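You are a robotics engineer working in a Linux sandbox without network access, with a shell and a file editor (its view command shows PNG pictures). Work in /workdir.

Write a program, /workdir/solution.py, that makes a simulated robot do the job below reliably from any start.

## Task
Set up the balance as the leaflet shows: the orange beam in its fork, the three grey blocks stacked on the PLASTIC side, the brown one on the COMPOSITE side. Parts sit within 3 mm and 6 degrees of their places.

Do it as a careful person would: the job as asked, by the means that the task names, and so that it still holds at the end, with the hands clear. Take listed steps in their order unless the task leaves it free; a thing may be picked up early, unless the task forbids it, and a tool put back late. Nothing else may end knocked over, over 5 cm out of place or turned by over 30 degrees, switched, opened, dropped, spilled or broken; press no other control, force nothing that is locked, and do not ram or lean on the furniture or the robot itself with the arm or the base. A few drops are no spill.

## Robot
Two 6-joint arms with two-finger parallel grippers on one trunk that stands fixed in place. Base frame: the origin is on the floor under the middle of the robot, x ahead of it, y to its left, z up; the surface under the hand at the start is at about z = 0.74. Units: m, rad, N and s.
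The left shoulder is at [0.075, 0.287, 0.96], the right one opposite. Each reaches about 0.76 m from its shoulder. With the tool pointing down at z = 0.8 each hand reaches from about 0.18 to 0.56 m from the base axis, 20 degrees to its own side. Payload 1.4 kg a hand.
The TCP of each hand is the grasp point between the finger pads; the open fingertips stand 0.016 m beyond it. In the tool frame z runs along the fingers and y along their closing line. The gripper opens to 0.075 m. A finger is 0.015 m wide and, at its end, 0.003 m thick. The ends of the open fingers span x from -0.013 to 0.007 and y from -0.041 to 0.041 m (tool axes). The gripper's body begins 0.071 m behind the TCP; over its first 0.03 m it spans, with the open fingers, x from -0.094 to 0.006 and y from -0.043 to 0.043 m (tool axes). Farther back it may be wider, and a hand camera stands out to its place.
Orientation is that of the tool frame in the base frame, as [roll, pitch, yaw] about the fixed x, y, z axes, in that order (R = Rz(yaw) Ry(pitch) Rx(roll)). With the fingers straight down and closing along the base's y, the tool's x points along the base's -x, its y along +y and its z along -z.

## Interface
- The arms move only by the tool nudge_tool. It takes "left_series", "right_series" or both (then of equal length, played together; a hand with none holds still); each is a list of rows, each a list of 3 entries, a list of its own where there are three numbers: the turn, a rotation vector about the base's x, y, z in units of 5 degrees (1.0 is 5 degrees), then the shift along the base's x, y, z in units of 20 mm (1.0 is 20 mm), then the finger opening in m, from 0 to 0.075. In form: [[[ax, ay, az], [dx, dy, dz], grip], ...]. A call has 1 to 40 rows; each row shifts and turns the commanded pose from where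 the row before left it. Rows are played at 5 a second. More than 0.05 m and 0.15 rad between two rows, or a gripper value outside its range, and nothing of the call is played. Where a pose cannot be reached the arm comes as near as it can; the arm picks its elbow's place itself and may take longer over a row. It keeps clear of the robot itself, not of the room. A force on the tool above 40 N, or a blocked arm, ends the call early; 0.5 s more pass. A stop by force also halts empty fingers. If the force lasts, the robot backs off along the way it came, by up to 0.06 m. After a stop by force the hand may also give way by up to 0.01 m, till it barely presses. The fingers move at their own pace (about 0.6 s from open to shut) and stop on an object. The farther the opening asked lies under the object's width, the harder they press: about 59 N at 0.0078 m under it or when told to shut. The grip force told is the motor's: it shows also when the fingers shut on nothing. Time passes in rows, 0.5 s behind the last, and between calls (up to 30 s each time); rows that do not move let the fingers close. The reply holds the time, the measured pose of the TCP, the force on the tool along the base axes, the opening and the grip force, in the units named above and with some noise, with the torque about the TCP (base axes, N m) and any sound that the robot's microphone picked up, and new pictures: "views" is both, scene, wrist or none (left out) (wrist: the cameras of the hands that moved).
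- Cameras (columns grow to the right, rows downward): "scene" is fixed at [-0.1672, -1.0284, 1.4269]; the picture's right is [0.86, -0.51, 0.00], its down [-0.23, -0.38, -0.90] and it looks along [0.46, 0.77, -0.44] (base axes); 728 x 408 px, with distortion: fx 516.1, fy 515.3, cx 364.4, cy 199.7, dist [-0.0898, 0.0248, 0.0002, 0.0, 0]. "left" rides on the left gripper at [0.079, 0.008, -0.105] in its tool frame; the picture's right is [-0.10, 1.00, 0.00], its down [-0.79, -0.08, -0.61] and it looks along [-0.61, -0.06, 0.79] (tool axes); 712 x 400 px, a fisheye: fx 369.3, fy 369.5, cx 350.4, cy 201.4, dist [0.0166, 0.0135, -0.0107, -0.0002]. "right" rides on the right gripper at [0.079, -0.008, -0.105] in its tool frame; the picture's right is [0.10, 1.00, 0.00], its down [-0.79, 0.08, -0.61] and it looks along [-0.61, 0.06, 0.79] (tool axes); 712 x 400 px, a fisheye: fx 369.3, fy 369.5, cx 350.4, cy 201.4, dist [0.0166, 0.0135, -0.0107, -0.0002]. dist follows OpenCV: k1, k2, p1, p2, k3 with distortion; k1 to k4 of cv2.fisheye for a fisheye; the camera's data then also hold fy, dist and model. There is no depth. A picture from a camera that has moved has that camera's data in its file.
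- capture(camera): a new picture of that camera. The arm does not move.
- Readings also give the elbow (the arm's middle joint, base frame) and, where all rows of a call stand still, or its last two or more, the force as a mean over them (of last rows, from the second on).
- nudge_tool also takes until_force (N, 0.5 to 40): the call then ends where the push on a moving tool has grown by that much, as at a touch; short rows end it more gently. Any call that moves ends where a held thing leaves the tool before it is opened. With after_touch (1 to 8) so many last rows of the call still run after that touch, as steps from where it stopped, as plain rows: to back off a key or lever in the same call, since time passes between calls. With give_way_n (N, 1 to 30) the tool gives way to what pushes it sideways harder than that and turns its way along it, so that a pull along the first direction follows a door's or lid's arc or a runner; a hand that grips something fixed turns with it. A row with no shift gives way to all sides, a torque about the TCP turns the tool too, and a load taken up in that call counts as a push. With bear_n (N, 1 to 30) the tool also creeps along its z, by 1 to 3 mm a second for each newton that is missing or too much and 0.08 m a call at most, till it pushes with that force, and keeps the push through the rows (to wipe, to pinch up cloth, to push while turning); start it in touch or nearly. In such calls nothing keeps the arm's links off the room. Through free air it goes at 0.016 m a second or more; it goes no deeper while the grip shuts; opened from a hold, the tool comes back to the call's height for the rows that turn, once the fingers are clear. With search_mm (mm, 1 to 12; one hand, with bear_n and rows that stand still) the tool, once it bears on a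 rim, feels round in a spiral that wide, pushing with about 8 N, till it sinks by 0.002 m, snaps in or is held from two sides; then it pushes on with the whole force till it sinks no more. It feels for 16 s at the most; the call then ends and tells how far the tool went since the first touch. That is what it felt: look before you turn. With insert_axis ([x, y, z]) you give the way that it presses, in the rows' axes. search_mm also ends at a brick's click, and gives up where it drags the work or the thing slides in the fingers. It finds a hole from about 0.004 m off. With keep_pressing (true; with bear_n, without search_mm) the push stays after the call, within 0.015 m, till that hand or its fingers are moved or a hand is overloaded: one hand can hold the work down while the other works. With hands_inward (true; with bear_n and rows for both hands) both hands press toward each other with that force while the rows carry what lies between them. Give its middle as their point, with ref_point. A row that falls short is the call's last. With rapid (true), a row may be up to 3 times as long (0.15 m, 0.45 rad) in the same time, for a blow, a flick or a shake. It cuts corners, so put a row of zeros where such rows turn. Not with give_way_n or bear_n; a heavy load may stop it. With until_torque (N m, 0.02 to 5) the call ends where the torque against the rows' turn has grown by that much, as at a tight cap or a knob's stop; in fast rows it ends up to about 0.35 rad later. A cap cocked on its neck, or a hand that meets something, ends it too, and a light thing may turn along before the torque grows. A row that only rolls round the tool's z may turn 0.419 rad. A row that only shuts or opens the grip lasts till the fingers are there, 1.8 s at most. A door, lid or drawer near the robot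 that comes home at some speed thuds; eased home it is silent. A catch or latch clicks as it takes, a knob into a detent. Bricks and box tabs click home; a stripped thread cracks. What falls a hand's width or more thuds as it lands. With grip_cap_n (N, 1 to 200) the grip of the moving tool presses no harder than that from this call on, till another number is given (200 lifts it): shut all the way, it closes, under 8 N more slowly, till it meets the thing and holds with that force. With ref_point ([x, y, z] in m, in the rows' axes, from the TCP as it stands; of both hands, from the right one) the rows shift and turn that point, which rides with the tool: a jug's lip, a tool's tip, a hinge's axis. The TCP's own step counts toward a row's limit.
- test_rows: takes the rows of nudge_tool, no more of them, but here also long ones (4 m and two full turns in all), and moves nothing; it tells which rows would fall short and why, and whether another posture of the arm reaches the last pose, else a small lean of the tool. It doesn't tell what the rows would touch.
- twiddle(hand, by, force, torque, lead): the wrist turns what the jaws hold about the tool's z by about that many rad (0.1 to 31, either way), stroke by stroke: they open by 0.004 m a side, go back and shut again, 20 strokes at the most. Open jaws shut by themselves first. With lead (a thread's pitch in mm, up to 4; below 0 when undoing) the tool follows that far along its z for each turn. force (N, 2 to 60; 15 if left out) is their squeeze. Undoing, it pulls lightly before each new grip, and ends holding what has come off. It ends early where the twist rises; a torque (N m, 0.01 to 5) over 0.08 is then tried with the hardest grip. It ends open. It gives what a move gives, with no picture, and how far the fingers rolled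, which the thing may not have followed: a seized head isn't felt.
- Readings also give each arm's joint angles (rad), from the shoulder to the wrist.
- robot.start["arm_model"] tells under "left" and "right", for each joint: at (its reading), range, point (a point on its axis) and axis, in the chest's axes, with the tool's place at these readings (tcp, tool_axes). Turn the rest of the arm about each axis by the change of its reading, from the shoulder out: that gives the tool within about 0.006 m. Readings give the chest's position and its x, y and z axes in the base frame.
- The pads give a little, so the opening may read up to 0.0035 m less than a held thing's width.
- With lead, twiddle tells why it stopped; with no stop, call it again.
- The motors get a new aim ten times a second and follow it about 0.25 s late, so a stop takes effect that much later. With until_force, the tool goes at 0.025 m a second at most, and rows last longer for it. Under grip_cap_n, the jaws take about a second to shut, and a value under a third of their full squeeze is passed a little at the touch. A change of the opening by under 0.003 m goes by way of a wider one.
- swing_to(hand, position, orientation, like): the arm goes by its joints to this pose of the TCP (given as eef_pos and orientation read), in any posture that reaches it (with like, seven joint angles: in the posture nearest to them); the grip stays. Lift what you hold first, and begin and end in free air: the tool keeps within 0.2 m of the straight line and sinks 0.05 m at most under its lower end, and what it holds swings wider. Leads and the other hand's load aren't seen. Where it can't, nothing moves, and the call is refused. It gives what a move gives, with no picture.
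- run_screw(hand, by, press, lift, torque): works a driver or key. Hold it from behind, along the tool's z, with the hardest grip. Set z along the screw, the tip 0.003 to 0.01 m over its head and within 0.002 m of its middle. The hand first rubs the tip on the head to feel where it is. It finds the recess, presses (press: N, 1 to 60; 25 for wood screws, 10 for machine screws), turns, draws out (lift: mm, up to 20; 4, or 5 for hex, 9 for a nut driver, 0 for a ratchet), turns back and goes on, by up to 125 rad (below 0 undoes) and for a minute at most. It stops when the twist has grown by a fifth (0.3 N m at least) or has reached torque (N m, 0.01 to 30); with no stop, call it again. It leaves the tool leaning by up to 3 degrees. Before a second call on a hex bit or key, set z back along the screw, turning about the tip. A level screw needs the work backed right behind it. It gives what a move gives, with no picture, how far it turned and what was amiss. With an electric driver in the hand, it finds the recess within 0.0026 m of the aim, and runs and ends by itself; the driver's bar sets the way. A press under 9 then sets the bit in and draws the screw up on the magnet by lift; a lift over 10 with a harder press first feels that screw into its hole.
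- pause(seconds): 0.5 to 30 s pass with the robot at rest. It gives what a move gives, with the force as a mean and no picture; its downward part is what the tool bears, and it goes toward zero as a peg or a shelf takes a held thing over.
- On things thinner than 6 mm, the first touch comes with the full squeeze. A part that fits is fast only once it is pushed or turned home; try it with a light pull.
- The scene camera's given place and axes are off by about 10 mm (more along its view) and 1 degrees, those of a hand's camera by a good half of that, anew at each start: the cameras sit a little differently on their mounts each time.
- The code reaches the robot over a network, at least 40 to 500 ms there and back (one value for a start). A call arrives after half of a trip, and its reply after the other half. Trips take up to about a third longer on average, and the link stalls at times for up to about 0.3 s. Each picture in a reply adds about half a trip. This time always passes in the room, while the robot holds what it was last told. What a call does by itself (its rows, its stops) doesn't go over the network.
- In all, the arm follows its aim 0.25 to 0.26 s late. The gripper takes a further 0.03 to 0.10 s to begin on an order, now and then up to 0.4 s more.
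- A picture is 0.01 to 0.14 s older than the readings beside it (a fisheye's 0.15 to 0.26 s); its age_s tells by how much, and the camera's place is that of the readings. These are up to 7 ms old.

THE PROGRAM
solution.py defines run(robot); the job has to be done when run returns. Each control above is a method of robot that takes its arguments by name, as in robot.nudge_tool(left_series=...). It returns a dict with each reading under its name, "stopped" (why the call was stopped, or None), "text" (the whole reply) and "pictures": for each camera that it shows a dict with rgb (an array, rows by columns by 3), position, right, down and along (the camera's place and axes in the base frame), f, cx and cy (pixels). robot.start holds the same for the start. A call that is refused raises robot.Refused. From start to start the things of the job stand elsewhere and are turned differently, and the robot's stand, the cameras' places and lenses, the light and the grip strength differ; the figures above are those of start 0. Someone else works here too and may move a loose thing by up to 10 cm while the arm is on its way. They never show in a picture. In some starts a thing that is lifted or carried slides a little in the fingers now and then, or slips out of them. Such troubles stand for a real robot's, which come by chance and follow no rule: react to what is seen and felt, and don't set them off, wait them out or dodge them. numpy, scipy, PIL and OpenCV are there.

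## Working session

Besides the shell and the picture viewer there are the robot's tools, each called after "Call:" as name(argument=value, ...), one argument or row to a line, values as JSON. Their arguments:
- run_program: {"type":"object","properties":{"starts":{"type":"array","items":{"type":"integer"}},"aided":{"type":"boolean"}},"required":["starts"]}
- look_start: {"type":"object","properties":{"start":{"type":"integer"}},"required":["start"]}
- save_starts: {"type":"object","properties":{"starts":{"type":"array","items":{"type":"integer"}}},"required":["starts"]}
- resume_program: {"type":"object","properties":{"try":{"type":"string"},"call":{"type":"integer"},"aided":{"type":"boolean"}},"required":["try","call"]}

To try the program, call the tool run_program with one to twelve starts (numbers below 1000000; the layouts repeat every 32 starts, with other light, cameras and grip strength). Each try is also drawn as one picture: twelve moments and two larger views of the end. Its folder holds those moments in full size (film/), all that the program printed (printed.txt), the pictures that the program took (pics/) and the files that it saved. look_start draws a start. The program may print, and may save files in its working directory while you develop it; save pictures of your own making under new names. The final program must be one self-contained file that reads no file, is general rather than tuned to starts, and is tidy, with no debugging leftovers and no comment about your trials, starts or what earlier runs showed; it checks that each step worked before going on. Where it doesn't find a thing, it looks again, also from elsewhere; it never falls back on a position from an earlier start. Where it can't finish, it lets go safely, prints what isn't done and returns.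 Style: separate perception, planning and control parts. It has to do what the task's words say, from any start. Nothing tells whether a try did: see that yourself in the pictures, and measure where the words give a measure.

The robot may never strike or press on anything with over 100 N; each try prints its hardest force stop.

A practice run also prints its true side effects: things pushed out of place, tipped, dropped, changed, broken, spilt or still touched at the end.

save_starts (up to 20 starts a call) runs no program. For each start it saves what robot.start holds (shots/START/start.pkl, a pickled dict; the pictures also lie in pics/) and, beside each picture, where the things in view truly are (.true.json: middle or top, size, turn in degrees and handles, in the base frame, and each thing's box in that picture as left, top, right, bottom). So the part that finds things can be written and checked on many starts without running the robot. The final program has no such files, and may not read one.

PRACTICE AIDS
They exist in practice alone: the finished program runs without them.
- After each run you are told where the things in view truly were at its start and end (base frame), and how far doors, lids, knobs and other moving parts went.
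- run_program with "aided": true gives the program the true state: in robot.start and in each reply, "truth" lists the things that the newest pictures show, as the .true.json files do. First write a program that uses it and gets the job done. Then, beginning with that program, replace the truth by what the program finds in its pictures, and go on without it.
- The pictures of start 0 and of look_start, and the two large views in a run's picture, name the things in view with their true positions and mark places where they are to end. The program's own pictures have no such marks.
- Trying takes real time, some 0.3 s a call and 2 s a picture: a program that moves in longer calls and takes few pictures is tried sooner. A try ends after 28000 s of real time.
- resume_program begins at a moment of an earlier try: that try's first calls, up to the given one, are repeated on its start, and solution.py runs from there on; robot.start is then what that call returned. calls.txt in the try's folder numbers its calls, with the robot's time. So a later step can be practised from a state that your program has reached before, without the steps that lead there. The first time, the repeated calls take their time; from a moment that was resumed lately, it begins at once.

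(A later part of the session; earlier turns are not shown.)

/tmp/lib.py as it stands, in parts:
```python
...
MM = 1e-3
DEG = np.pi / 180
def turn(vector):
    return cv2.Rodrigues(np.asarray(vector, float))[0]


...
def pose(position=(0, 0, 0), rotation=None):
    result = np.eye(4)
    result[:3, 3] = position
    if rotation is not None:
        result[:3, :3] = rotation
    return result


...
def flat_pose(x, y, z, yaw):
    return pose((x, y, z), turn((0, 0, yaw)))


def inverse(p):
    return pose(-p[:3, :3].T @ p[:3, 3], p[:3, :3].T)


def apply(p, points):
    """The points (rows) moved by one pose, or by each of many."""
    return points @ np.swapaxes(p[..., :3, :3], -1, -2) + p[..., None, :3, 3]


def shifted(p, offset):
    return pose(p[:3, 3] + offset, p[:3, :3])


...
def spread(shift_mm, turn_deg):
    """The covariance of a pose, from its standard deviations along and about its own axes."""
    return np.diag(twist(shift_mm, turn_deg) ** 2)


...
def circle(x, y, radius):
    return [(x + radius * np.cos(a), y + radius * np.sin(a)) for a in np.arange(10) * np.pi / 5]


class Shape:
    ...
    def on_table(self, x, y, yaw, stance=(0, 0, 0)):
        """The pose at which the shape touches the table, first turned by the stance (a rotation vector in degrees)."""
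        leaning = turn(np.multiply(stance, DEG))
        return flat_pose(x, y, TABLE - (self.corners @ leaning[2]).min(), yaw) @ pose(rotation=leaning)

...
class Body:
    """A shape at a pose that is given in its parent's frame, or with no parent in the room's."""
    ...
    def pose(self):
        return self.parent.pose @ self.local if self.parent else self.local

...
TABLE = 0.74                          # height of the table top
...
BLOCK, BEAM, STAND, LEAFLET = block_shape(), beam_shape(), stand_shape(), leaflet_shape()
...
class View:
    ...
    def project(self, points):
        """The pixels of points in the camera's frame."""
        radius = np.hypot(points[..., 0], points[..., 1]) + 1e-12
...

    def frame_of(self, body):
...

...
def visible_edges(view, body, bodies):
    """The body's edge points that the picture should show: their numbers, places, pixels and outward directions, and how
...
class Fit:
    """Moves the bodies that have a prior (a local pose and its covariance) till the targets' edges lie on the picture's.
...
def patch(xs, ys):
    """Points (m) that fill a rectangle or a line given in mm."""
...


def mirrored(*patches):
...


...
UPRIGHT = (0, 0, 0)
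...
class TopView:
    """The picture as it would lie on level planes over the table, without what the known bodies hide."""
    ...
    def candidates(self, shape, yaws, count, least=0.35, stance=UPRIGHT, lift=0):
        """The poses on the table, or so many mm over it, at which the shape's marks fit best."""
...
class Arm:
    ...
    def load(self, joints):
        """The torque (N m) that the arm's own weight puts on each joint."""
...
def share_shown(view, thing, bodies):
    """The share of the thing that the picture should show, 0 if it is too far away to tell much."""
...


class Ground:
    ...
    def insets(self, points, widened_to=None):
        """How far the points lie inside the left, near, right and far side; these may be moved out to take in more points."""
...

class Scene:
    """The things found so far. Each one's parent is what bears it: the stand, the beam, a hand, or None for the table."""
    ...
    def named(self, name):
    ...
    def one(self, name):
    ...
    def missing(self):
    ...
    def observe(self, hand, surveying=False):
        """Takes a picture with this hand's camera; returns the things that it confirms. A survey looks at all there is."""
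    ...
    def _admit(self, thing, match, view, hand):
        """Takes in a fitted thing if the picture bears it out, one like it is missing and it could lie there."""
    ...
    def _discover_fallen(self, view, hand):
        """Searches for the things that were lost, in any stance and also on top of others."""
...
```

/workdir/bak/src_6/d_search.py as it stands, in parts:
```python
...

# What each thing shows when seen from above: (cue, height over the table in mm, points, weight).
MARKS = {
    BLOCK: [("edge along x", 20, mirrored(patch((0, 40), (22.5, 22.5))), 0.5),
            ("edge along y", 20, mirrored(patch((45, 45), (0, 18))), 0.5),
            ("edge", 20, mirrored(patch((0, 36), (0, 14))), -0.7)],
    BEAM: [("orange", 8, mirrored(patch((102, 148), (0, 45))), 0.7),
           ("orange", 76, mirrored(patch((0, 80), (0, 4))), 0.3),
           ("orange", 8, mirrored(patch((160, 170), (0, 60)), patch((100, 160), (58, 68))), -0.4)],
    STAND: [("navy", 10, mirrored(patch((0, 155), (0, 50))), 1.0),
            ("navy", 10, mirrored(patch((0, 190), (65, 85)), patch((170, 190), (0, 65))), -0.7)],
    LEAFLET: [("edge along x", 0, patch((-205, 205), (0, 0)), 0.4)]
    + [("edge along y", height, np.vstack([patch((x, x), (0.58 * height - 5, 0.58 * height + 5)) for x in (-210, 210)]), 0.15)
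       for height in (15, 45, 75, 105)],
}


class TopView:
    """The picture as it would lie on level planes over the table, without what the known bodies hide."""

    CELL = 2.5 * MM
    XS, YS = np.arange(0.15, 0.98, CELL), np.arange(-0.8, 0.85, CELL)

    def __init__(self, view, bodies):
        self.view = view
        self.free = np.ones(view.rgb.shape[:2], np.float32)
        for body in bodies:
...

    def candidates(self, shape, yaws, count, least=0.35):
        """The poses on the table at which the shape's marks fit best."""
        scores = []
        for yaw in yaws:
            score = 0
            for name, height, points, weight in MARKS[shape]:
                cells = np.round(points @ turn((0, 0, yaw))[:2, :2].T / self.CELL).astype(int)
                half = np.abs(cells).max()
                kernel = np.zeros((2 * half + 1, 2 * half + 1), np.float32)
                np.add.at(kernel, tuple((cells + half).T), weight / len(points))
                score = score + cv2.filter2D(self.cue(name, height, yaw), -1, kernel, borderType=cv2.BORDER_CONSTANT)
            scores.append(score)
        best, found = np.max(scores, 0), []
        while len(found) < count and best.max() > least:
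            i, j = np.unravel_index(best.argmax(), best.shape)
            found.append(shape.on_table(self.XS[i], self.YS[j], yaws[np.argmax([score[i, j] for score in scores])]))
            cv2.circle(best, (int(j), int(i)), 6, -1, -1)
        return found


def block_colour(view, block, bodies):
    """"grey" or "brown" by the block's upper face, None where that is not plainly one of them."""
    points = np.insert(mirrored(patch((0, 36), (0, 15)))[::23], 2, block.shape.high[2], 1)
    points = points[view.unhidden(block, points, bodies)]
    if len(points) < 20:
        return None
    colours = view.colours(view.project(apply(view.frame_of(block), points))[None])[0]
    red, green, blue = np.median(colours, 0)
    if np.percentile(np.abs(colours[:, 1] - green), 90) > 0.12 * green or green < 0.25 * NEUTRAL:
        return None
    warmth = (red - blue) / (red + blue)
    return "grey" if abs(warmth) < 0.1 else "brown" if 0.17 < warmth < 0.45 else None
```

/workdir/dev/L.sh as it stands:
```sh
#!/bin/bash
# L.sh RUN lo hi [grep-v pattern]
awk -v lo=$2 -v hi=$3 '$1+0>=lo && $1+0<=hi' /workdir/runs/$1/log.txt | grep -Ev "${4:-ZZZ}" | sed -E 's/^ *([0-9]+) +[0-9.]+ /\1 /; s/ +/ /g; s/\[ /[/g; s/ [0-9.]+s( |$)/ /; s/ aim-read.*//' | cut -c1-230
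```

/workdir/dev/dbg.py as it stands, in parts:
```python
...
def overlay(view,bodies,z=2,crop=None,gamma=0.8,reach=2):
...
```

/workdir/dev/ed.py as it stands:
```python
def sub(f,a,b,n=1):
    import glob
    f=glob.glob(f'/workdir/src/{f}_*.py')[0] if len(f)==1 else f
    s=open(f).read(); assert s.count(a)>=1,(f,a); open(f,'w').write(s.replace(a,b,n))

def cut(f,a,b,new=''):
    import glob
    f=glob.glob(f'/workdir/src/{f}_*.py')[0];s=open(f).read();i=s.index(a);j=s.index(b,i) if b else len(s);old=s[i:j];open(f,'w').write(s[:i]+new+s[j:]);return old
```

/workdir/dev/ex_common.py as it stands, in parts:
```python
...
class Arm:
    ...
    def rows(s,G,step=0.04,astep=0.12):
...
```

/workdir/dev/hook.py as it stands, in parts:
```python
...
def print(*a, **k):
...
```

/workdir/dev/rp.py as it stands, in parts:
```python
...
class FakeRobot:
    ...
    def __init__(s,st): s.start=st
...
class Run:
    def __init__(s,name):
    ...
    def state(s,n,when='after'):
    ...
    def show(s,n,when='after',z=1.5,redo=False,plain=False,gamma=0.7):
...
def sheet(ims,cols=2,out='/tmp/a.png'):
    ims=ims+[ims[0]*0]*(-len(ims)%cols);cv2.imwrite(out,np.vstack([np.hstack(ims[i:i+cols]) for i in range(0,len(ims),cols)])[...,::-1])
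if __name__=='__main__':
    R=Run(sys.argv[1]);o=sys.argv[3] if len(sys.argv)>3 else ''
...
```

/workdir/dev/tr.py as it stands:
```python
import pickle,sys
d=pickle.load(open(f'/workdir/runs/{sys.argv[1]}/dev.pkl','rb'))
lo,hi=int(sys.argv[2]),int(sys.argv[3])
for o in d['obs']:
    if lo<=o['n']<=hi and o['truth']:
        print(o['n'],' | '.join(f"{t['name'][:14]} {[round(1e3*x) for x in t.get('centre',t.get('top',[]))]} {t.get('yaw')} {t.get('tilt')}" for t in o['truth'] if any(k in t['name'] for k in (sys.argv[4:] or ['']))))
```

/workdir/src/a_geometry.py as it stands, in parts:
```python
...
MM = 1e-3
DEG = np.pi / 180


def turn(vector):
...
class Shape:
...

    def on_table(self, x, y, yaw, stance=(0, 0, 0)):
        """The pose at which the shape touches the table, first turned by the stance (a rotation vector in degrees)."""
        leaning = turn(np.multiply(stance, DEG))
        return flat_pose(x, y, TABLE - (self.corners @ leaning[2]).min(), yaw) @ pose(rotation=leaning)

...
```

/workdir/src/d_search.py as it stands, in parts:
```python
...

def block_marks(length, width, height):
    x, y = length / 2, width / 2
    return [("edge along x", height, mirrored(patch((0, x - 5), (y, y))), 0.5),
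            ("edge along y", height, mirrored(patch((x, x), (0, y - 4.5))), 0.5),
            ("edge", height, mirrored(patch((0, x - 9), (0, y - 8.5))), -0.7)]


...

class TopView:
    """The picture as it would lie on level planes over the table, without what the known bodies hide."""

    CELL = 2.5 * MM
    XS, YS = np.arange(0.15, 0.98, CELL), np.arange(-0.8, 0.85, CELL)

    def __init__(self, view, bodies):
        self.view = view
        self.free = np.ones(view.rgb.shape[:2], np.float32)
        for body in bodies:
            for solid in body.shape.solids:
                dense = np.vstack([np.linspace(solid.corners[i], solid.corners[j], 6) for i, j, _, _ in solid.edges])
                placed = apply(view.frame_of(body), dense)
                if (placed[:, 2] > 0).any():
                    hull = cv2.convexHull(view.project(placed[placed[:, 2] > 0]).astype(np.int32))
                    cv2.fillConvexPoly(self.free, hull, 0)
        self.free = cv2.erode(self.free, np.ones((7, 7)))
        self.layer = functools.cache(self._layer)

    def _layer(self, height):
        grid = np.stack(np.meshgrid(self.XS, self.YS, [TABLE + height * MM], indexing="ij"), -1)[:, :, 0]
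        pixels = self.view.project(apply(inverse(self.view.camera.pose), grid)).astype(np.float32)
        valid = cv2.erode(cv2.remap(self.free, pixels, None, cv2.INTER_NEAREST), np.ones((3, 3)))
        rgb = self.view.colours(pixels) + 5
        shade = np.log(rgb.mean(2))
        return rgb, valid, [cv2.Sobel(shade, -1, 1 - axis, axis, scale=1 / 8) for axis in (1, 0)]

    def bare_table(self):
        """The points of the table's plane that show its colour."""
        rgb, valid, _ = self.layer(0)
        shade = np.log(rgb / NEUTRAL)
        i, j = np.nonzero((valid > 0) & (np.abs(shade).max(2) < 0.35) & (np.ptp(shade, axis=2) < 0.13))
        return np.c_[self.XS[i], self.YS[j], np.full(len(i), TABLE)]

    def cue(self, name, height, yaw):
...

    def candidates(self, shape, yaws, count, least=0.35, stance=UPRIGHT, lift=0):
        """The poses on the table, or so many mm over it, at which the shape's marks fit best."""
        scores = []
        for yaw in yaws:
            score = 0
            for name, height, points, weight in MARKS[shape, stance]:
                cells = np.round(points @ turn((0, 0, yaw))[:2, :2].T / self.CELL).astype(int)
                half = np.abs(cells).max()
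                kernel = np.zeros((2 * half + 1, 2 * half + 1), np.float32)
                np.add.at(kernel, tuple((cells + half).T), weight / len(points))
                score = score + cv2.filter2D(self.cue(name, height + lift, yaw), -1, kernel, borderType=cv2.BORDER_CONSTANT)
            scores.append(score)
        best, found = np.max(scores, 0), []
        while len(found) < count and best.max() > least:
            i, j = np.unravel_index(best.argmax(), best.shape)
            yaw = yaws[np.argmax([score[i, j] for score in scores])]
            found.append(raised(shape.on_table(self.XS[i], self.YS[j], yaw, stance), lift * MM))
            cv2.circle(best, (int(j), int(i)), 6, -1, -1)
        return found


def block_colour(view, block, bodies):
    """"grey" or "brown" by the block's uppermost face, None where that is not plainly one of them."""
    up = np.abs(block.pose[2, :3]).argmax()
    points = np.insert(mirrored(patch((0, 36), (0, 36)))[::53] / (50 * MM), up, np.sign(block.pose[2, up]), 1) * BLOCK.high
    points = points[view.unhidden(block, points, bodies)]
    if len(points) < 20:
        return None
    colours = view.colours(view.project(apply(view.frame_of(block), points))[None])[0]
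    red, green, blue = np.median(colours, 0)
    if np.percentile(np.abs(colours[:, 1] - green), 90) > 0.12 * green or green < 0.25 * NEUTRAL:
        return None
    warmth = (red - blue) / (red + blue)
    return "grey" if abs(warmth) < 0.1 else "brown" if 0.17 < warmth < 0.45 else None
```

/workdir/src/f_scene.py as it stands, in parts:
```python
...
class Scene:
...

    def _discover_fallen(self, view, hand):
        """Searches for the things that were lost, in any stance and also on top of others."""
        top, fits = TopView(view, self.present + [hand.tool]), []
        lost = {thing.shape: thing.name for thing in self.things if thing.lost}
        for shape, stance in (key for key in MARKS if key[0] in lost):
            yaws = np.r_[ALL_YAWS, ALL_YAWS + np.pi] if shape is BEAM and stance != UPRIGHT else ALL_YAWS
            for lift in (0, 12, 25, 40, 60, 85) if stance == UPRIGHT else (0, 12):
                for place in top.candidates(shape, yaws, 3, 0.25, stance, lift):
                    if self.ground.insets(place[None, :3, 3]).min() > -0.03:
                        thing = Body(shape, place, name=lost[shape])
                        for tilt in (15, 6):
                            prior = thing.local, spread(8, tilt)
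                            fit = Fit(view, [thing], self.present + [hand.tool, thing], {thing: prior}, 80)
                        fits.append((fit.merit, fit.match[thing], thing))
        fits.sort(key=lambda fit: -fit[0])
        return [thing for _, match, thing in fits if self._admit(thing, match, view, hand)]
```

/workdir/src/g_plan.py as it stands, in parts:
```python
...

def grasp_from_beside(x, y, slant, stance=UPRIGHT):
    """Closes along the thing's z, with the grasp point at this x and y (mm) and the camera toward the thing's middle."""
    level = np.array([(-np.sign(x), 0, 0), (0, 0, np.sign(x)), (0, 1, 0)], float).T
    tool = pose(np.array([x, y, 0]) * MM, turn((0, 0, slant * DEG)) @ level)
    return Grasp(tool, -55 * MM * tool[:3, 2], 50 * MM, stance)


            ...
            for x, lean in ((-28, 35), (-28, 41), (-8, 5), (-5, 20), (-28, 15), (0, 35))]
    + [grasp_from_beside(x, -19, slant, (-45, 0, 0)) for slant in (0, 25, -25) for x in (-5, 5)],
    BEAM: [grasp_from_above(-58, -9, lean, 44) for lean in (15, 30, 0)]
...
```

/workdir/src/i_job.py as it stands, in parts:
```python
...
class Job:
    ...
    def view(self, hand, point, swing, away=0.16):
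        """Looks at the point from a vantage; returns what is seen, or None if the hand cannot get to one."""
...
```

```bash
cd /workdir; dev/S.sh '019*' | cut -c1-900; dev/L.sh 019_start0 0 30 "move|align"
```

```text
== 019_start0 214 looks:  18l0be 30 ! left arm was stopped (row 1 steps farther than a row can; nothing moved). 37l0be+ 67r2br_ 87l0br 100 ! left SLIP 103l0br 117 ! left SLIP 120l0br 132 ! left SLIP 267 choose_pick None 3.3s 267 choose_pick None 3.6s 267 choose_pick None 3.5s 267?br 276 PRINT Setback: no hand can take the brown. 290 choose_pick None 3.1s 290 choose_pick None 3.2s 290 choose_pick None 3.2s 290?br 293 PRINT Setback: no hand can take the brown. 295?be 298 choose_pick None 3.1s 298l0be+ 324 choose_pick None 2.9s 324 choose_pick None 3.0s 324 choose_pick None 3.2s 324?br 327 PRINT Setback: no hand can take
== 019_start13 101 looks:  18l0be 30 ! left SLIP 43l0be 55 ! left SLIP 65l0be+ 89r0br 102 ! right SLIP 114l0br 131 ! left arm was stopped (row 1 steps farther than a row can; nothing moved). 134?be 137r0br+ 165l0gr+ 203l0gr+ 226r0gr_ 248l1gr+ 276?gr
== 019_start14 163 looks:  18l9be 24 ! left camera does not show the beam. 26r9be 41 ! right SLIP 64r1be 83 ! right SLIP 104r1be 117 ! right SLIP 193r1be 205 ! right SLIP 271r1be 280 ! right SLIP 362r1be+ 391r0br+ 420l0gr+ 446r1gr+ 475r1gr+ 512?gr
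== 019_start20 135 looks:  18l8be+ 43?be 46r0br 58 ! right SLIP 61?be 67r0br 85 ! right SLIP 91r2br_ 110r0br 122 ! right SLIP 128r2br_ 147r0br 160 ! right SLIP 169r6br 183 ! right SLIP 189r2br_ 208r0br+ 233l1gr+ 265r0gr_ 285?be 288l0gr+ 312r0gr_ 332l1gr+ 362?gr
== 019_start23 122 looks:  18l6be+ 45?be 48r0br_ 68r1br 80 ! right SLIP 87r1br+ 118l0gr 133 ! left SLIP 139l0gr 151 ! left SLIP 163l0gr 178 ! left SLIP 187l0gr_ 211l0gr+ 239l0gr+ 264r0gr_ 287l0gr+ 326?gr
== 019_start5 122 looks:  18l1be 34 ! left arm was stopped (row 1 steps farther than a row can; nothing moved). 56l1be+ 83r0br 97 ! right arm was stopped (row 1 steps farther than a row can; nothing moved). 100?be 106r0br 112 ! right camera does not show the brown. 114?be 117r0br 129 ! right SLIP 195r2br 208 ! right SLIP 211r0br+ 243l0gr+ 281l0gr+ 315?gr 318r0gr+ 353?gr
6 look l [18.4 10. -1.3 3.4 -0.9 -0.1] st:0.93/578 be:0.97/304 gr:0.93/142 gr:0.99/160 
8 look l [-2.4 -0.8 -0.1 -0.8 0.5 0. ] st:0.98/302 be:0.99/395 gr:0.96/142 gr:1.00/186 le:0.97/119 
10 look l [-2.2 0.9 0.6 -0.5 0.3 -0. ] st:1.00/268 be:0.99/399 gr:0.96/186 gr:0.77/142 gr:0.83/142 
13 look r [3.3 12.8 2.8 1.1 -0.6 0.5] st:0.90/543 gr:0.99/186 gr:0.99/160 
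15 look r [4. -3.3 -2.2 0.3 -0.1 0. ] st:0.92/582 be:0.99/144 gr:0.98/186 gr:0.99/186 gr:0.91/154 br:1.00/160 
17 look r [0.8 1.1 -0.4 -0.3 -0. -0. ] st:0.93/588 be:1.00/441 gr:0.98/160 gr:0.99/186 gr:0.98/186 br:1.00/160 
18 fetch the beam in its fork
18 choose_pick left beam at [509. 446.9 812. ] grasp 0 turned 0 
18 route [273.3 400.6 1002. ] [273.3 400.6 1002. ] [440.5 425.1 911.9] -> [440.5 425.1 861.9] 
21 look l [0.3 -0.3 -4.3 0.5 0.2 -0.2] st:0.99/287 be:1.00/239 
23 look l [-0.1 -0. 0.3 0. 0. 0. ] st:0.99/207 be:0.99/274 
25 look l [-0. 0.1 -0. 0.1 0. 0. ] st:0.99/109 be:1.00/298 
25 take left beam 
26 shut 9.7 
28 look l [1.2 -0.7 0.9 -0.2 -0.1 -0.1] st:0.99/150 be:1.00/153 inhand [-0.4 -0. 1.4 0.1 1. -0. ]
28 deliver left the beam in its fork
28 route [455.3 429. 849.8] [455.3 429. 969.8] [472.5 219.2 969.8] -> [511.7 211.1 879.6] 
30 recover
 File "solution.py", line 1900, in run
 try: _run(_Robot(robot))
 ~~~~^^^^^^^^^^^^^^^
 File "solution.py", line 1812, in run
 job.work()
 ~~~~~~~~^^
 File "solution.py", line 1786, in work
 if len(self.placed) == len(STEPS) or self.mishaps > self.MOST_MISHAPS or not self.advance():
 ~~~~~~~~~~~~^^
 File "solution.py", line 1751, in advance
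 self.deliver(self.pick.hand, step)
 ~~~~~~~~~~~~^^^^^^^^^^^^^^^^^^^^^^
 File "solution.py", line 1915, in _deliver_dropping
 return _deliver(s, hand, step)
 File "solution.py", line 1881, in g
 t0 = time.process_time(); r = f(s, *a, **k)
 ~^^^^^^^^^^^^
 File "solution.py", line 1682, in deliver
 self.release(hand, thing, bearer, grasp)
 ~~~~~~~~~~~~^^^^^^^^^^^^^^^^^^^^^^^^^^^^
 File "solution.py", line 1881, in g
 t0 = time.process_time(); r = f(s, *a, **k)
 ~^^^^^^^^^^^^
 File "solution.py", line 1723, in release
 seen = self.scene.observe(hand)
 File "solution.py", line 1862, in _observe_logged
 seen = _observe(s, hand, *a, **k)
 File "solution.py", line 853, in observe
 view = hand.picture()
 File "solution.py", line 1422, in picture
 return View(self.robot.capture(camera=self.side)["pictures"][self.side], self.camera)
 ~~~~~~~~~~~~~~~~~~^^^^^^^^^^^^^^^^^^
 File "solution.py", line 1839, in call
 if DEV["n"] > 620: raise _Abort("too many calls")
 ^^^^^^^^^^^^^^^^^^^^^^^^^^^^^^
<run_path>._Abort: too many calls
```

```bash
cd /workdir && sed -i 's/awk -v lo=$2 -v hi=$3 .$1+0>=lo && $1+0<=hi./awk -v lo=$2 -v hi=$3 '"'"'$1 ~ \/^[0-9]+$\/ \&\& $1+0>=lo \&\& $1+0<=hi'"'"'/' dev/L.sh; sed -n 28,32p runs/019_start0/calls.txt | cut -c1-150; sed -n 95,99p runs/019_start5/calls.txt | cut -c1-150; dev/L.sh 019_start0 128 275 "move|align|route" | cut -c1-170 | head -40; python dev/tr.py 019_start0 130 270 compos | awk 'NF>1' | head -30 | cut -c1-60 | paste - - -
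```

```text
28 65.1 s capture
29 71.2 s nudge_tool
30 72.3 s pause
31 73.7 s nudge_tool
32 74.9 s nudge_tool
95 265.1 s capture
96 268.5 s nudge_tool
97 270.0 s pause
98 271.4 s nudge_tool
99 274.4 s nudge_tool
128 shut 44.4 
130 look l [0.4 -0.1 0.8 -0.1 0.3 -0.2] st:1.00/74 gr:0.60/55 gr:0.99/186 be:1.00/190 br:0.99/117 | beam [-0.7 -1. 0.3 -0.2 -0.1 -0.1] inhand [0. -0. -1. -0.3 0.1 -0.7]
130 deliver left the brown block on the COMPOSITE tray
131 INJECTED at row 17 of 23
132 REPLY injected: the held thing left the tool []
132 PRINT Setback: the left arm was stopped (injected: the held thing left the tool).
132 recover
135 look l [-0.3 -0.3 1.3 0.3 -0.9 0.3] st:0.87/485 gr:0.93/99 be:0.96/437 | beam [0.1 -2. 0.3 0. 3.8 -0.6]
135 review 1 placed be[0.1 -2. 0.3 0. 3.8 -0.6] 
135 search
138 look l [-0.3 -1.3 -0.6 -0.5 0.5 -0.4] st:0.85/421 gr?LOST:0.47/80 gr:1.00/142 be:0.94/340 | beam [0.4 -2. 0.7 0.2 3.9 -0.5]
141 look l [-0. -0.1 1. -0. 0.2 0. ] st:0.94/404 gr:1.00/142 be:0.96/378 | beam [0.2 -2. 0.5 0.1 3.8 -0.4]
145 look r [0.5 0.7 -2.3 0.2 0.3 0.2] st:0.89/396 gr:0.99/186 gr:0.99/160 be:0.92/361 gr:0.91/186 | beam [-0.4 -1.4 0.1 0.2 3.5 -0.6]
149 look l [-2.1 0.6 -2.8 0.5 -0.2 0.1] gr:0.99/122 be:0.98/151 | beam [-0.1 -1.5 -0.2 -0.2 3.8 -0.6]
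152 look l [0.7 0.4 0.9 0.2 -0. -0.3] st:0.94/239 gr:0.91/160 gr:1.00/184 be:0.96/270 gr:0.95/142 | beam [0. -1.4 0. 0.1 3.9 -0.3]
156 look r [0.4 -0.6 0.1 -0.2 0.1 -0.3] st:0.88/380 be:0.92/253 | beam [-0.4 -1.5 0.2 -0.1 4.1 -0. ]
160 look l [-1.1 0.2 -1.3 0.4 -0.3 0.2] st:0.89/283 be:0.97/304 | beam [0.1 -1.3 -0.1 0.2 3.7 -0.5]
164 look r [-0.3 0.2 1.1 0. -0.3 0.1] st:0.94/67 gr:1.00/160 be:0.82/152 gr:0.82/101 | beam [-0.3 -1. 0.2 0.2 4.3 -0.3]
167 look r [0. 0. 0. -0. -0. -0.] 
171 look l [1.8 -0.2 -0.2 0.2 0.4 -0.2] st:0.94/386 gr:0.97/90 be:0.98/284 | beam [0.2 -1.4 0.3 -0. 4. -0.3]
174 look l [-1.3 -0.6 0.2 -0.3 -0.1 -0.1] be:0.98/107 | beam [-0.1 -1.8 -0.1 -0.1 3.5 -0.2]
177 look l [0. 0. -0. 0. -0. -0.] 
180 look l [0. -0. 0. -0. 0. -0.] 
180 search
183 look l [2.8 1.9 1.6 -0.8 -0.1 0.4] st:0.88/454 gr:0.99/69 gr:0.95/142 be:0.97/400 gr:0.96/79 | beam [0.1 -1.6 0.5 -0.1 3.7 -0.5]
186 look l [0.2 -0.4 0.7 0. 0.1 -0. ] st:0.87/454 gr:0.99/113 gr:0.96/142 be:0.98/372 gr:0.98/150 | beam [0.3 -1.7 0.5 -0.1 3.9 -0.4]
190 look r [-0.3 0. -1.3 0.1 0.5 0. ] gr:0.97/186 gr:0.97/69 gr:0.89/186 
194 look l [-1.2 -0.3 -1.9 0.4 -0.5 0. ] st:0.93/240 be:0.99/290 | beam [-0.1 -1.5 0. 0.2 3.8 -0.6]
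197 look l [-0.4 2.3 -0.3 0.5 0.7 0.1] st:0.89/468 gr:1.00/93 be:0.98/285 gr:0.85/94 | beam [-0.5 -1.9 1.1 -0.1 3.2 -0.9]
201 look r [1.8 -0.2 1. 0. -0.4 0. ] st:0.81/548 gr:1.00/160 be:0.92/351 gr:0.81/186 | beam [-0.4 -1.9 0.2 0.3 3.7 -0.4]
205 look l [-0.7 -2.5 -0.2 -0.4 -0.3 -0.3] be:1.00/132 | beam [0. -1.4 -0.1 -0.2 3.9 -0.4]
209 look r [-0.7 -0.9 0.1 -0.3 -0. -0. ] st:0.83/407 gr:1.00/186 be:0.92/373 gr:0.90/186 | beam [-0.2 -1.3 -0.2 0.1 3.7 -0.5]
213 look l [0.3 0.6 -1.3 0.4 0.6 -0.1] st:0.99/112 be:0.95/213 | beam [0.6 0.2 -0.1 0.3 3.3 -0. ]
216 look l [0. 0. 0. 0. -0. 0.] 
219 look l [0. 0. 0. -0. -0. 0.] 
222 look l [0. -0. 0. -0. -0. -0.] 
222 search
225 look l [-0.7 -1.2 3.1 -0.6 0. -0. ] st:0.93/197 gr:1.00/168 be:0.91/181 gr:0.97/120 | beam [0. -1. -0.2 -0. 3.7 -0.6]
228 look l [1.4 -0.2 0.6 -0.1 -0.2 0.3] st:0.82/336 gr:0.99/100 be:0.95/217 gr:0.96/181 | beam [-0.2 -0.9 -0.3 0.2 3.5 -0.9]
232 look r [0.5 0.5 -1.4 0.4 0. 0.1] st:0.91/403 gr:0.99/186 gr:0.94/142 be:0.88/320 gr:0.92/174 | beam [-0.3 -1.4 -0. 0.1 3.7 -0.5]
130 composite bloc [451, -58, 772] -143.0 0	135 composite bloc [455, -23, 762] -104.0 43	138 composite bloc [455, -23, 762] -104.0 43
141 composite bloc [455, -23, 762] -104.0 43	145 composite bloc [455, -23, 762] -104.0 43	149 composite bloc [455, -23, 762] -104.0 43
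152 composite bloc [455, -23, 762] -104.0 43	156 composite bloc [455, -23, 762] -104.0 43	160 composite bloc [455, -23, 762] -104.0 43
164 composite bloc [455, -23, 762] -104.0 43	167 composite bloc [455, -23, 762] -104.0 43	171 composite bloc [455, -23, 762] -104.0 43
174 composite bloc [455, -23, 762] -104.0 43	177 composite bloc [455, -23, 762] -104.0 43	180 composite bloc [455, -23, 762] -104.0 43
183 composite bloc [455, -23, 762] -104.0 43	186 composite bloc [455, -23, 762] -104.0 43	190 composite bloc [455, -23, 762] -104.0 43
194 composite bloc [455, -23, 762] -104.0 43	197 composite bloc [455, -23, 762] -104.0 43	201 composite bloc [455, -23, 762] -104.0 43
205 composite bloc [455, -23, 762] -104.0 43	209 composite bloc [455, -23, 762] -104.0 43	213 composite bloc [455, -23, 762] -104.0 43
216 composite bloc [455, -23, 762] -104.0 43	219 composite bloc [455, -23, 762] -104.0 43	222 composite bloc [455, -23, 762] -104.0 43
225 composite bloc [455, -23, 762] -104.0 43	228 composite bloc [455, -23, 762] -104.0 43	232 composite bloc [455, -23, 762] -104.0 43
```

```bash
cd /workdir && export OMP_NUM_THREADS=1; for a in "019_start5 130 195 compos" "019_start14 30 362 beam" "019_start13 30 140 beam compos" "019_start20 58 190 compos" "019_start23 80 190 plast"; do echo $a; python - $a <<'E'
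import pickle,sys
d=pickle.load(open(f'/workdir/runs/{sys.argv[1]}/dev.pkl','rb'));lo,hi=int(sys.argv[2]),int(sys.argv[3]);last={}
for o in d['obs']:
    if lo<=o['n']<=hi and o['truth']:
        for t in o['truth']:
            if any(k in t['name'] for k in sys.argv[4:]):
                key=(t['name'][:4],*[round(1e3*x) for x in t['centre']],t['yaw'],t['tilt']);last.setdefault(key,[]).append(o['n'])
print('; '.join(f"{v[0]}-{v[-1]} {k}" for k,v in last.items() if len(v)>2 and k[-1]>2))
E
done; cat > dev/v.py <<'E'
from rp import *
ims=[]
for a in sys.argv[2:]:
    r,ns=a.split(':');R=Run(r)
    ims+=[R.show(n,'after',z=0.9 if sys.argv[1][0]=='3' else 1.3,plain='p' in sys.argv[1]) for n in eval(ns+',')]
sheet(ims,int(sys.argv[1][0]))
E
dev/L.sh 019_start14 116 200 "move|align|route" | cut -c1-100 | head -12;  dev/L.sh 019_start5 129 196 "move|align|route" | cut -c1-100 | head -8
```

```text
019_start5 130 195 compos
132-195 ('comp', 396, -178, 766, 100.0, 22)
019_start14 30 362 beam
86-112 ('oran', 483, -16, 799, -98.0, 5); 120-200 ('oran', 492, -9, 795, -95.0, 7); 208-278 ('oran', 476, -30, 793, -91.0, 7); 283-362 ('oran', 479, -32, 794, -89.0, 7)
019_start13 30 140 beam compos
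59-72 ('oran', 469, 231, 789, 149.0, 3); 105-126 ('oran', 476, 42, 808, 91.0, 4); 105-126 ('comp', 389, -79, 765, 93.0, 20)
019_start20 58 190 compos
88-98 ('comp', 545, -188, 766, 91.0, 20); 125-135 ('comp', 549, -201, 765, 127.0, 18); 163-178 ('comp', 540, -203, 756, 163.0, 16)
019_start23 80 190 plast
154-173 ('plas', 531, 239, 756, 95.0, 7); 181-190 ('plas', 529, 239, 756, 90.0, 7)
116 INJECTED at row 7 of 13
117 REPLY injected: the held thing left the tool []
117 PRINT Setback: the right arm was stopped (injected: the held thing left the tool).
117 recover
120 look r [-1.5 2. -0.8 0.2 0. -0.1] st:0.65/414 
120 review 0 placed 
120 search
123 look r [0.4 -1.5 -0.5 -0.1 -0.2 0.1] st:0.72/508 
127 look l [-0.7 -1. -0. -0.3 0.2 0.1] st:0.74/496 gr:1.00/54 gr:1.00/95 
130 look l [-0.4 0.4 1.2 0.1 -0.1 -0.2] st:0.69/241 gr:0.99/186 gr:0.99/186 
134 look r [1.1 0.4 -0.6 -0.3 -0.2 0.1] st:0.87/537 
137 look r [-5.3 1.7 4. 1. 0.9 0.3] st:0.74/254 gr:0.94/160 gr:0.98/44 gr:0.95/147 
129 REPLY injected: the held thing left the tool []
129 PRINT Setback: the right arm was stopped (injected: the held thing left the tool).
129 recover
132 look r [1.1 -1. 0.9 0.1 -0.1 -0.3] st:0.93/484 be:0.92/450 | beam [-0.1 -1.2 0.5 1.2 3.9 0.9]
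132 review 1 placed be[-0.1 -1.2 0.5 1.2 3.9 0.9] 
132 search
135 look r [-1.1 0.8 -0.7 0.1 -0.2 0.3] st:0.92/425 gr:0.85/142 gr:1.00/50 be:0.90/280 | beam [-0.2 
138 look r [-0.1 -0.2 0. 0.1 0.4 -0. ] st:0.95/255 gr:0.94/142 gr:0.95/85 gr:0.90/42 be:0.92/237 | b
```

```bash
cd /workdir/dev && export OMP_NUM_THREADS=1; python v.py 3 019_start0:138,141,267 019_start5:135,138,195 019_start14:123,127,193
```

```text
(no output)
```

View /tmp/a.png

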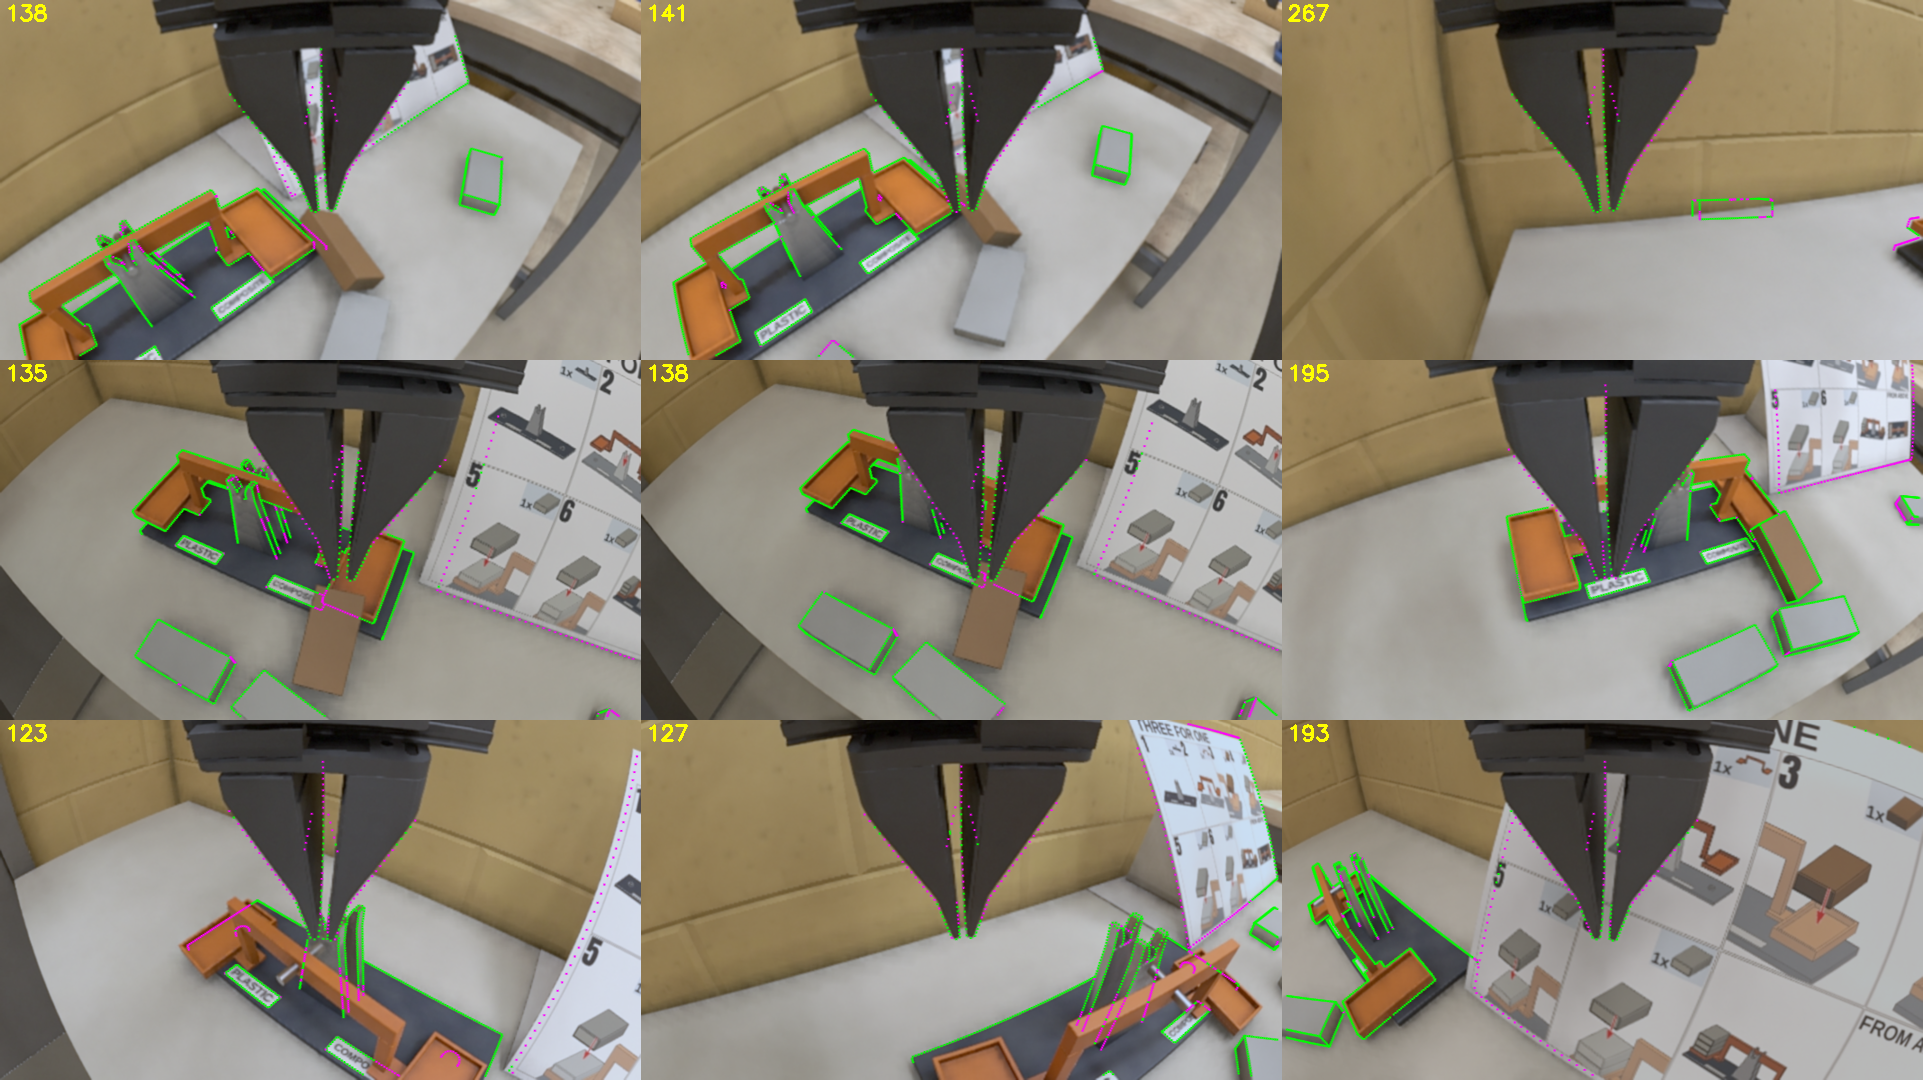

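```bash
cd /workdir && cat > /tmp/e.py <<'E'
import sys;sys.path.insert(0,'/workdir/dev')
from ed import *
cut('d','def block_marks','class TopView','''# What each thing shows when seen from above: (cue, height over the table in mm, points, weight).
MARKS = {
    BLOCK: [("edge along x", 20, mirrored(patch((0, 40), (22.5, 22.5))), 0.5),
            ("edge along y", 20, mirrored(patch((45, 45), (0, 18))), 0.5),
            ("edge", 20, mirrored(patch((0, 36), (0, 14))), -0.7)],
    BEAM: [("orange", 8, mirrored(patch((102, 148), (0, 45))), 0.7),
           ("orange", 76, mirrored(patch((0, 80), (0, 4))), 0.3),
           ("orange", 8, mirrored(patch((160, 170), (0, 60)), patch((100, 160), (58, 68))), -0.4)],
    STAND: [("navy", 10, mirrored(patch((0, 155), (0, 50))), 1.0),
            ("navy", 10, mirrored(patch((0, 190), (65, 85)), patch((170, 190), (0, 65))), -0.7)],
    LEAFLET: [("edge along x", 0, patch((-205, 205), (0, 0)), 0.4)]
    + [("edge along y", height, np.vstack([patch((x, x), (0.58 * height - 5, 0.58 * height + 5)) for x in (-210, 210)]), 0.15)
       for height in (15, 45, 75, 105)],
}

# How a thing may come to rest after a fall: its roll and pitch (degrees), and the height (mm) of its lowest corner.
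STANCES = {
    BLOCK: [(0, 0, lift) for lift in (11, 22, 33, 50, 70, 90)] + [(0, pitch, 0) for pitch in (10, 22, 38, 60, 90)]
    + [(roll, 0, 0) for roll in (22, 45, 68, 90)] + [(roll, 18, 0) for roll in (-45, -22, 22, 45, 90)]
    + [(roll, pitch, lift) for roll, pitch in ((0, 22), (30, 0), (90, 0)) for lift in (11, 30)],
    BEAM: [(0, 0, lift) for lift in (0, 12, 24, 40)] + [(roll, 0, 0) for roll in (15, 35, 113)] + [(15, 0, 12), (0, 12, 0), (0, 24, 0)],
}


''')
cut('d','    def __init__(self, view, bodies):','    def _layer','''    def __init__(self, view, bodies, outlined=()):
        """Of the outlined bodies only the edges are left out, as something may lie before them."""
        self.view = view
        self.free = np.ones(view.rgb.shape[:2], np.float32)
        for body in bodies:
            for solid in body.shape.solids:
                dense = np.vstack([np.linspace(solid.corners[i], solid.corners[j], 6) for i, j, _, _ in solid.edges])
                placed = apply(view.frame_of(body), dense)
                if (placed[:, 2] > 0).any():
                    hull = cv2.convexHull(view.project(placed[placed[:, 2] > 0]).astype(np.int32))
                    cv2.fillConvexPoly(self.free, hull, 0)
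        self.free = cv2.erode(self.free, np.ones((7, 7)))
        for body in outlined:
            for pixel in visible_edges(view, body, outlined)[2]:
                cv2.circle(self.free, np.round(pixel).astype(int), 2, 0, -1)
        self.layer = functools.cache(self._layer)

''')
cut('d','    def candidates','def block_colour','''    def candidates(self, shape, yaws, count, least=0.35):
        """The poses on the table at which the shape's marks fit best."""
        scores = []
        for yaw in yaws:
            score = 0
            for name, height, points, weight in MARKS[shape]:
                cells = np.round(points @ turn((0, 0, yaw))[:2, :2].T / self.CELL).astype(int)
                half = np.abs(cells).max()
                kernel = np.zeros((2 * half + 1, 2 * half + 1), np.float32)
                np.add.at(kernel, tuple((cells + half).T), weight / len(points))
                score = score + cv2.filter2D(self.cue(name, height, yaw), -1, kernel, borderType=cv2.BORDER_CONSTANT)
            scores.append(score)
        best, found = np.max(scores, 0), []
        while len(found) < count and best.max() > least:
            i, j = np.unravel_index(best.argmax(), best.shape)
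            found.append(shape.on_table(self.XS[i], self.YS[j], yaws[np.argmax([score[i, j] for score in scores])]))
            cv2.circle(best, (int(j), int(i)), 6, -1, -1)
        return found

    def fallen_candidates(self, shape, area):
        """For each of the shape's stances, the pose over the area (a mask of cells) at which its upper side fits best."""
        margin, (rows, columns) = 70, np.nonzero(area)
        cue = functools.cache(lambda *which: np.pad(self.cue(*which), margin))
        found = []
        for roll, pitch, lift in STANCES[shape] if area.any() else []:
            stance = pose((0, 0, lift * MM)) @ shape.on_table(0, 0, 0, (roll, pitch))
            upper = np.flatnonzero(np.maximum(shape.face_a @ stance[2, :3], shape.face_b @ stance[2, :3]) > 0.65)
            upper = upper[np.linspace(0, len(upper) - 1, 36).astype(int)]
            rim = shape.points[upper]
            marks = ([("edge along x", rim, 1), ("edge", (rim + rim.mean(0))[::3] / 2, -2)] if shape is BLOCK
                     else [("orange", rim - 2 * MM * (shape.face_a + shape.face_b)[upper], 1)])
            options = []
            for yaw in np.arange(0, 360 if roll % 90 or pitch % 90 or shape is BEAM else 180, 8) * DEG:
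                place = flat_pose(0, 0, 0, yaw) @ stance
                ways = shape.along[upper] @ place[:3, :3].T
                angles = np.round(np.arctan2(ways[:, 1], ways[:, 0]) / (22.5 * DEG)) % 8 * 22.5 * DEG
                score = np.zeros((np.ptp(rows) + 1, np.ptp(columns) + 1), np.float32)
                for name, points, weight in marks:
                    for (x, y, z), angle in zip(apply(place, points), angles * (name == "edge along x")):
                        i, j = margin + rows.min() + round(x / self.CELL), margin + columns.min() + round(y / self.CELL)
                        layer = cue(name, 6 * round((z - TABLE) / (6 * MM)), angle)
                        cv2.scaleAdd(layer[i:i + score.shape[0], j:j + score.shape[1]], weight / len(rim), score, score)
                scores = score[rows - rows.min(), columns - columns.min()]
                best = scores.argmax()
                options.append((scores[best], shifted(place, (self.XS[rows[best]], self.YS[columns[best]], 0))))
            found.append(max(options, key=lambda option: option[0]))
        return [place for score, place in found if score > 0.35]


''')
sub('d','''    return "grey" if abs(warmth) < 0.1 else "brown" if 0.17 < warmth < 0.45 else None''','''    return "grey" if abs(warmth) < 0.1 else "brown" if 0.17 < warmth < 0.45 and red - green > 0.8 * (green - blue) else None''')
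sub('a','''stance=(0, 0, 0)):
        """The pose at which the shape touches the table, first turned by the stance (a rotation vector in degrees)."""
        leaning = turn(np.multiply(stance, DEG))
''','''stance=UPRIGHT):
        """The pose at which the shape touches the table in this stance: a roll and a pitch in degrees."""
        leaning = Rotation.from_euler("xy", stance, degrees=True).as_matrix()
''')
sub('a','DEG = np.pi / 180\n','DEG = np.pi / 180\nUPRIGHT = (0, 0)\n')
sub('g','(-45, 0, 0))','(-45, 0))')
sub('d','''    def _layer(self, height):
        grid = np.stack(np.meshgrid(self.XS, self.YS, [TABLE + height * MM], indexing="ij"), -1)[:, :, 0]
        pixels = self.view.project(apply(inverse(self.view.camera.pose), grid)).astype(np.float32)
''','''    def grid(self, height):
        return np.stack(np.meshgrid(self.XS, self.YS, [TABLE + height * MM], indexing="ij"), -1)[:, :, 0]

    def _layer(self, height):
        pixels = self.view.project(apply(inverse(self.view.camera.pose), self.grid(height))).astype(np.float32)
''')
sub('d','''        i, j = np.nonzero((valid > 0) & (np.abs(shade).max(2) < 0.35) & (np.ptp(shade, axis=2) < 0.13))
        return np.c_[self.XS[i], self.YS[j], np.full(len(i), TABLE)]
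''','''        return self.grid(0)[(valid > 0) & (np.abs(shade).max(2) < 0.35) & (np.ptp(shade, axis=2) < 0.13)]
''')
cut('f','    def _discover_fallen',None,'''    def _discover_fallen(self, view, hand):
        """Searches for the things that were lost, in any stance and also on top of others."""
        lost, fits = {thing.shape: thing.name for thing in self.things if thing.lost}, []
        top = TopView(view, self.named("leaflet") + [hand.tool], self.present if lost else [])
        for shape, name in lost.items():
            cells = top.grid(20)
            area = (self.ground.insets(cells).min(2) > 0.01) & (np.linalg.norm(cells - view.camera.pose[:3, 3], axis=2) < 0.5)
            for place in top.fallen_candidates(shape, area):
                thing = Body(shape, place, name=name)
                for tilt in (12, 5):
                    fit = Fit(view, [thing], self.present + [hand.tool, thing], {thing: (thing.local, spread(7, tilt))}, 80)
                fits.append((fit.merit, fit.match[thing], thing))
        fits.sort(key=lambda fit: -fit[0])
        return [thing for _, match, thing in fits if self._admit(thing, match, view, hand)]
''')
E
python /tmp/e.py; cd dev; cat > d2.py <<'E'
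from rp import *
def test(run,n,verbose=False):
    R=RUNS.setdefault(run,None) or Run(run);RUNS[run]=R
    sc,h=R.state(n,'before');lost=[t.name for t in sc.things if t.lost];t0=time.time()
    log=[];adm=Scene._admit
    def admit(s,thing,match,view,hand):
        r=adm(s,thing,match,view,hand);log.append((thing,match,r,share_shown(view,thing,s.present+[hand.tool])));return r
    Scene._admit=admit;seen=sc.observe(h,True);Scene._admit=adm
    S=next(t for o in R.obs for t in (o['truth'] or []) if 'stand' in t['name']);T=flat_pose(*S['centre'][:2],TABLE,S['yaw']*DEG)@inverse(sc.one('stand').pose)
    tr=[t for t in R.by[n]['truth'] if 'block' in t['name'] or 'beam' in t['name']];out=f'{run} {n} {lost} {time.time()-t0:.0f}s'
    def err(t):
        c=apply(T@t.pose,((t.shape.low+t.shape.high)/2)[None])[0];b=min(tr,key=lambda x:np.linalg.norm(c-x['centre'])) if tr else None
        return (np.linalg.norm(c-b['centre'])*1e3,b['tilt']) if b else (999,0)
    for t,m,r,sh in log:
        e,tilt=err(t)
        if r: out+=f" FOUND {t.name} e{e:.0f} tilt {np.degrees(np.arccos(t.pose[2,2])):.0f}/{tilt} m{m:.2f} sh{sh:.2f}"+(' FALSE!!!' if e>12 else '')
    if sc.missing():
        near=[(m,err(t)[0],t.name,sh) for t,m,r,sh in log if err(t)[0]<25 and err(t)[1]>2]
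        out+=f" missing {sc.missing()} "+' '.join(f'({m:.2f} e{e:.0f} {nm} sh{sh:.2f})' for m,e,nm,sh in sorted(near,key=lambda x:-x[0])[:2])
    print(out,flush=True);return R,sc,h
RUNS={}
if __name__=='__main__':
    ims=[]
    for a in sys.argv[1:]:
        r,ns=a.split(':')
        for n in eval(ns+','):
            R,sc,h=test(r,n);im=np.ascontiguousarray(overlay(R.view,sc.present+[h.tool],.9,gamma=0.7));cv2.putText(im,str(n),(5,20),0,0.7,(255,255,0),2);ims.append(im)
    sheet(ims,3,f'/tmp/d{os.getpid()%1}_{sys.argv[1][4:12].split(":")[0]}.png')
E
export OMP_NUM_THREADS=1; (python d2.py 019_start0:138,141,145,152,156,164,183,267 018_start20:64 & python d2.py 019_start5:135,138,195 019_start14:123,127,134,211,286; wait)
```

```text
019_start5 135 ['brown'] 9s FOUND brown e3 tilt 20/22 m1.00 sh0.98
019_start0 138 ['brown'] 10s FOUND brown e29 tilt 87/43 m0.84 sh0.84 FALSE!!! missing ['grey'] (0.81 e11 None sh0.24) (0.75 e11 None sh0.52)
019_start5 138 ['brown'] 9s FOUND brown e1 tilt 18/22 m1.00 sh0.80
019_start0 141 ['grey', 'brown'] 10s FOUND grey e33 tilt 11/0 m0.82 sh1.00 FALSE!!! missing ['brown'] 
019_start5 195 ['brown'] 9s FOUND brown e1 tilt 21/22 m0.98 sh1.00
019_start0 145 ['grey', 'brown'] 8s FOUND grey e1 tilt 0/0 m0.91 sh1.00 FOUND brown e1 tilt 42/43 m0.91 sh0.98
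019_start14 123 ['beam'] 5s FOUND beam e1 tilt 7/7 m0.99 sh0.86
019_start14 127 ['beam'] 4s missing ['beam'] (0.40 e18 beam sh0.60)
019_start0 152 ['brown'] 9s missing ['brown'] (0.95 e2 None sh0.94) (0.66 e18 None sh0.66)
019_start14 134 ['beam'] 7s FOUND beam e1 tilt 7/7 m1.00 sh0.64
019_start0 156 ['brown'] 10s missing ['brown'] (0.76 e17 brown sh0.32)
019_start14 211 ['beam'] 5s FOUND beam e1 tilt 7/7 m1.00 sh0.87
019_start14 286 ['beam'] 6s FOUND beam e1 tilt 7/7 m0.99 sh0.90
019_start0 164 ['brown'] 8s missing ['brown'] (0.98 e12 None sh0.96) (0.97 e5 None sh1.00)
019_start0 183 ['brown'] 8s missing ['brown'] (0.68 e9 None sh0.84) (0.64 e15 None sh0.78)
019_start0 267 ['brown'] 8s missing ['brown'] 
018_start20 64 ['brown'] 11s FOUND brown e2 tilt 17/164 m1.00 sh1.00 FOUND grey e1 tilt 0/0 m0.91 sh0.80
```

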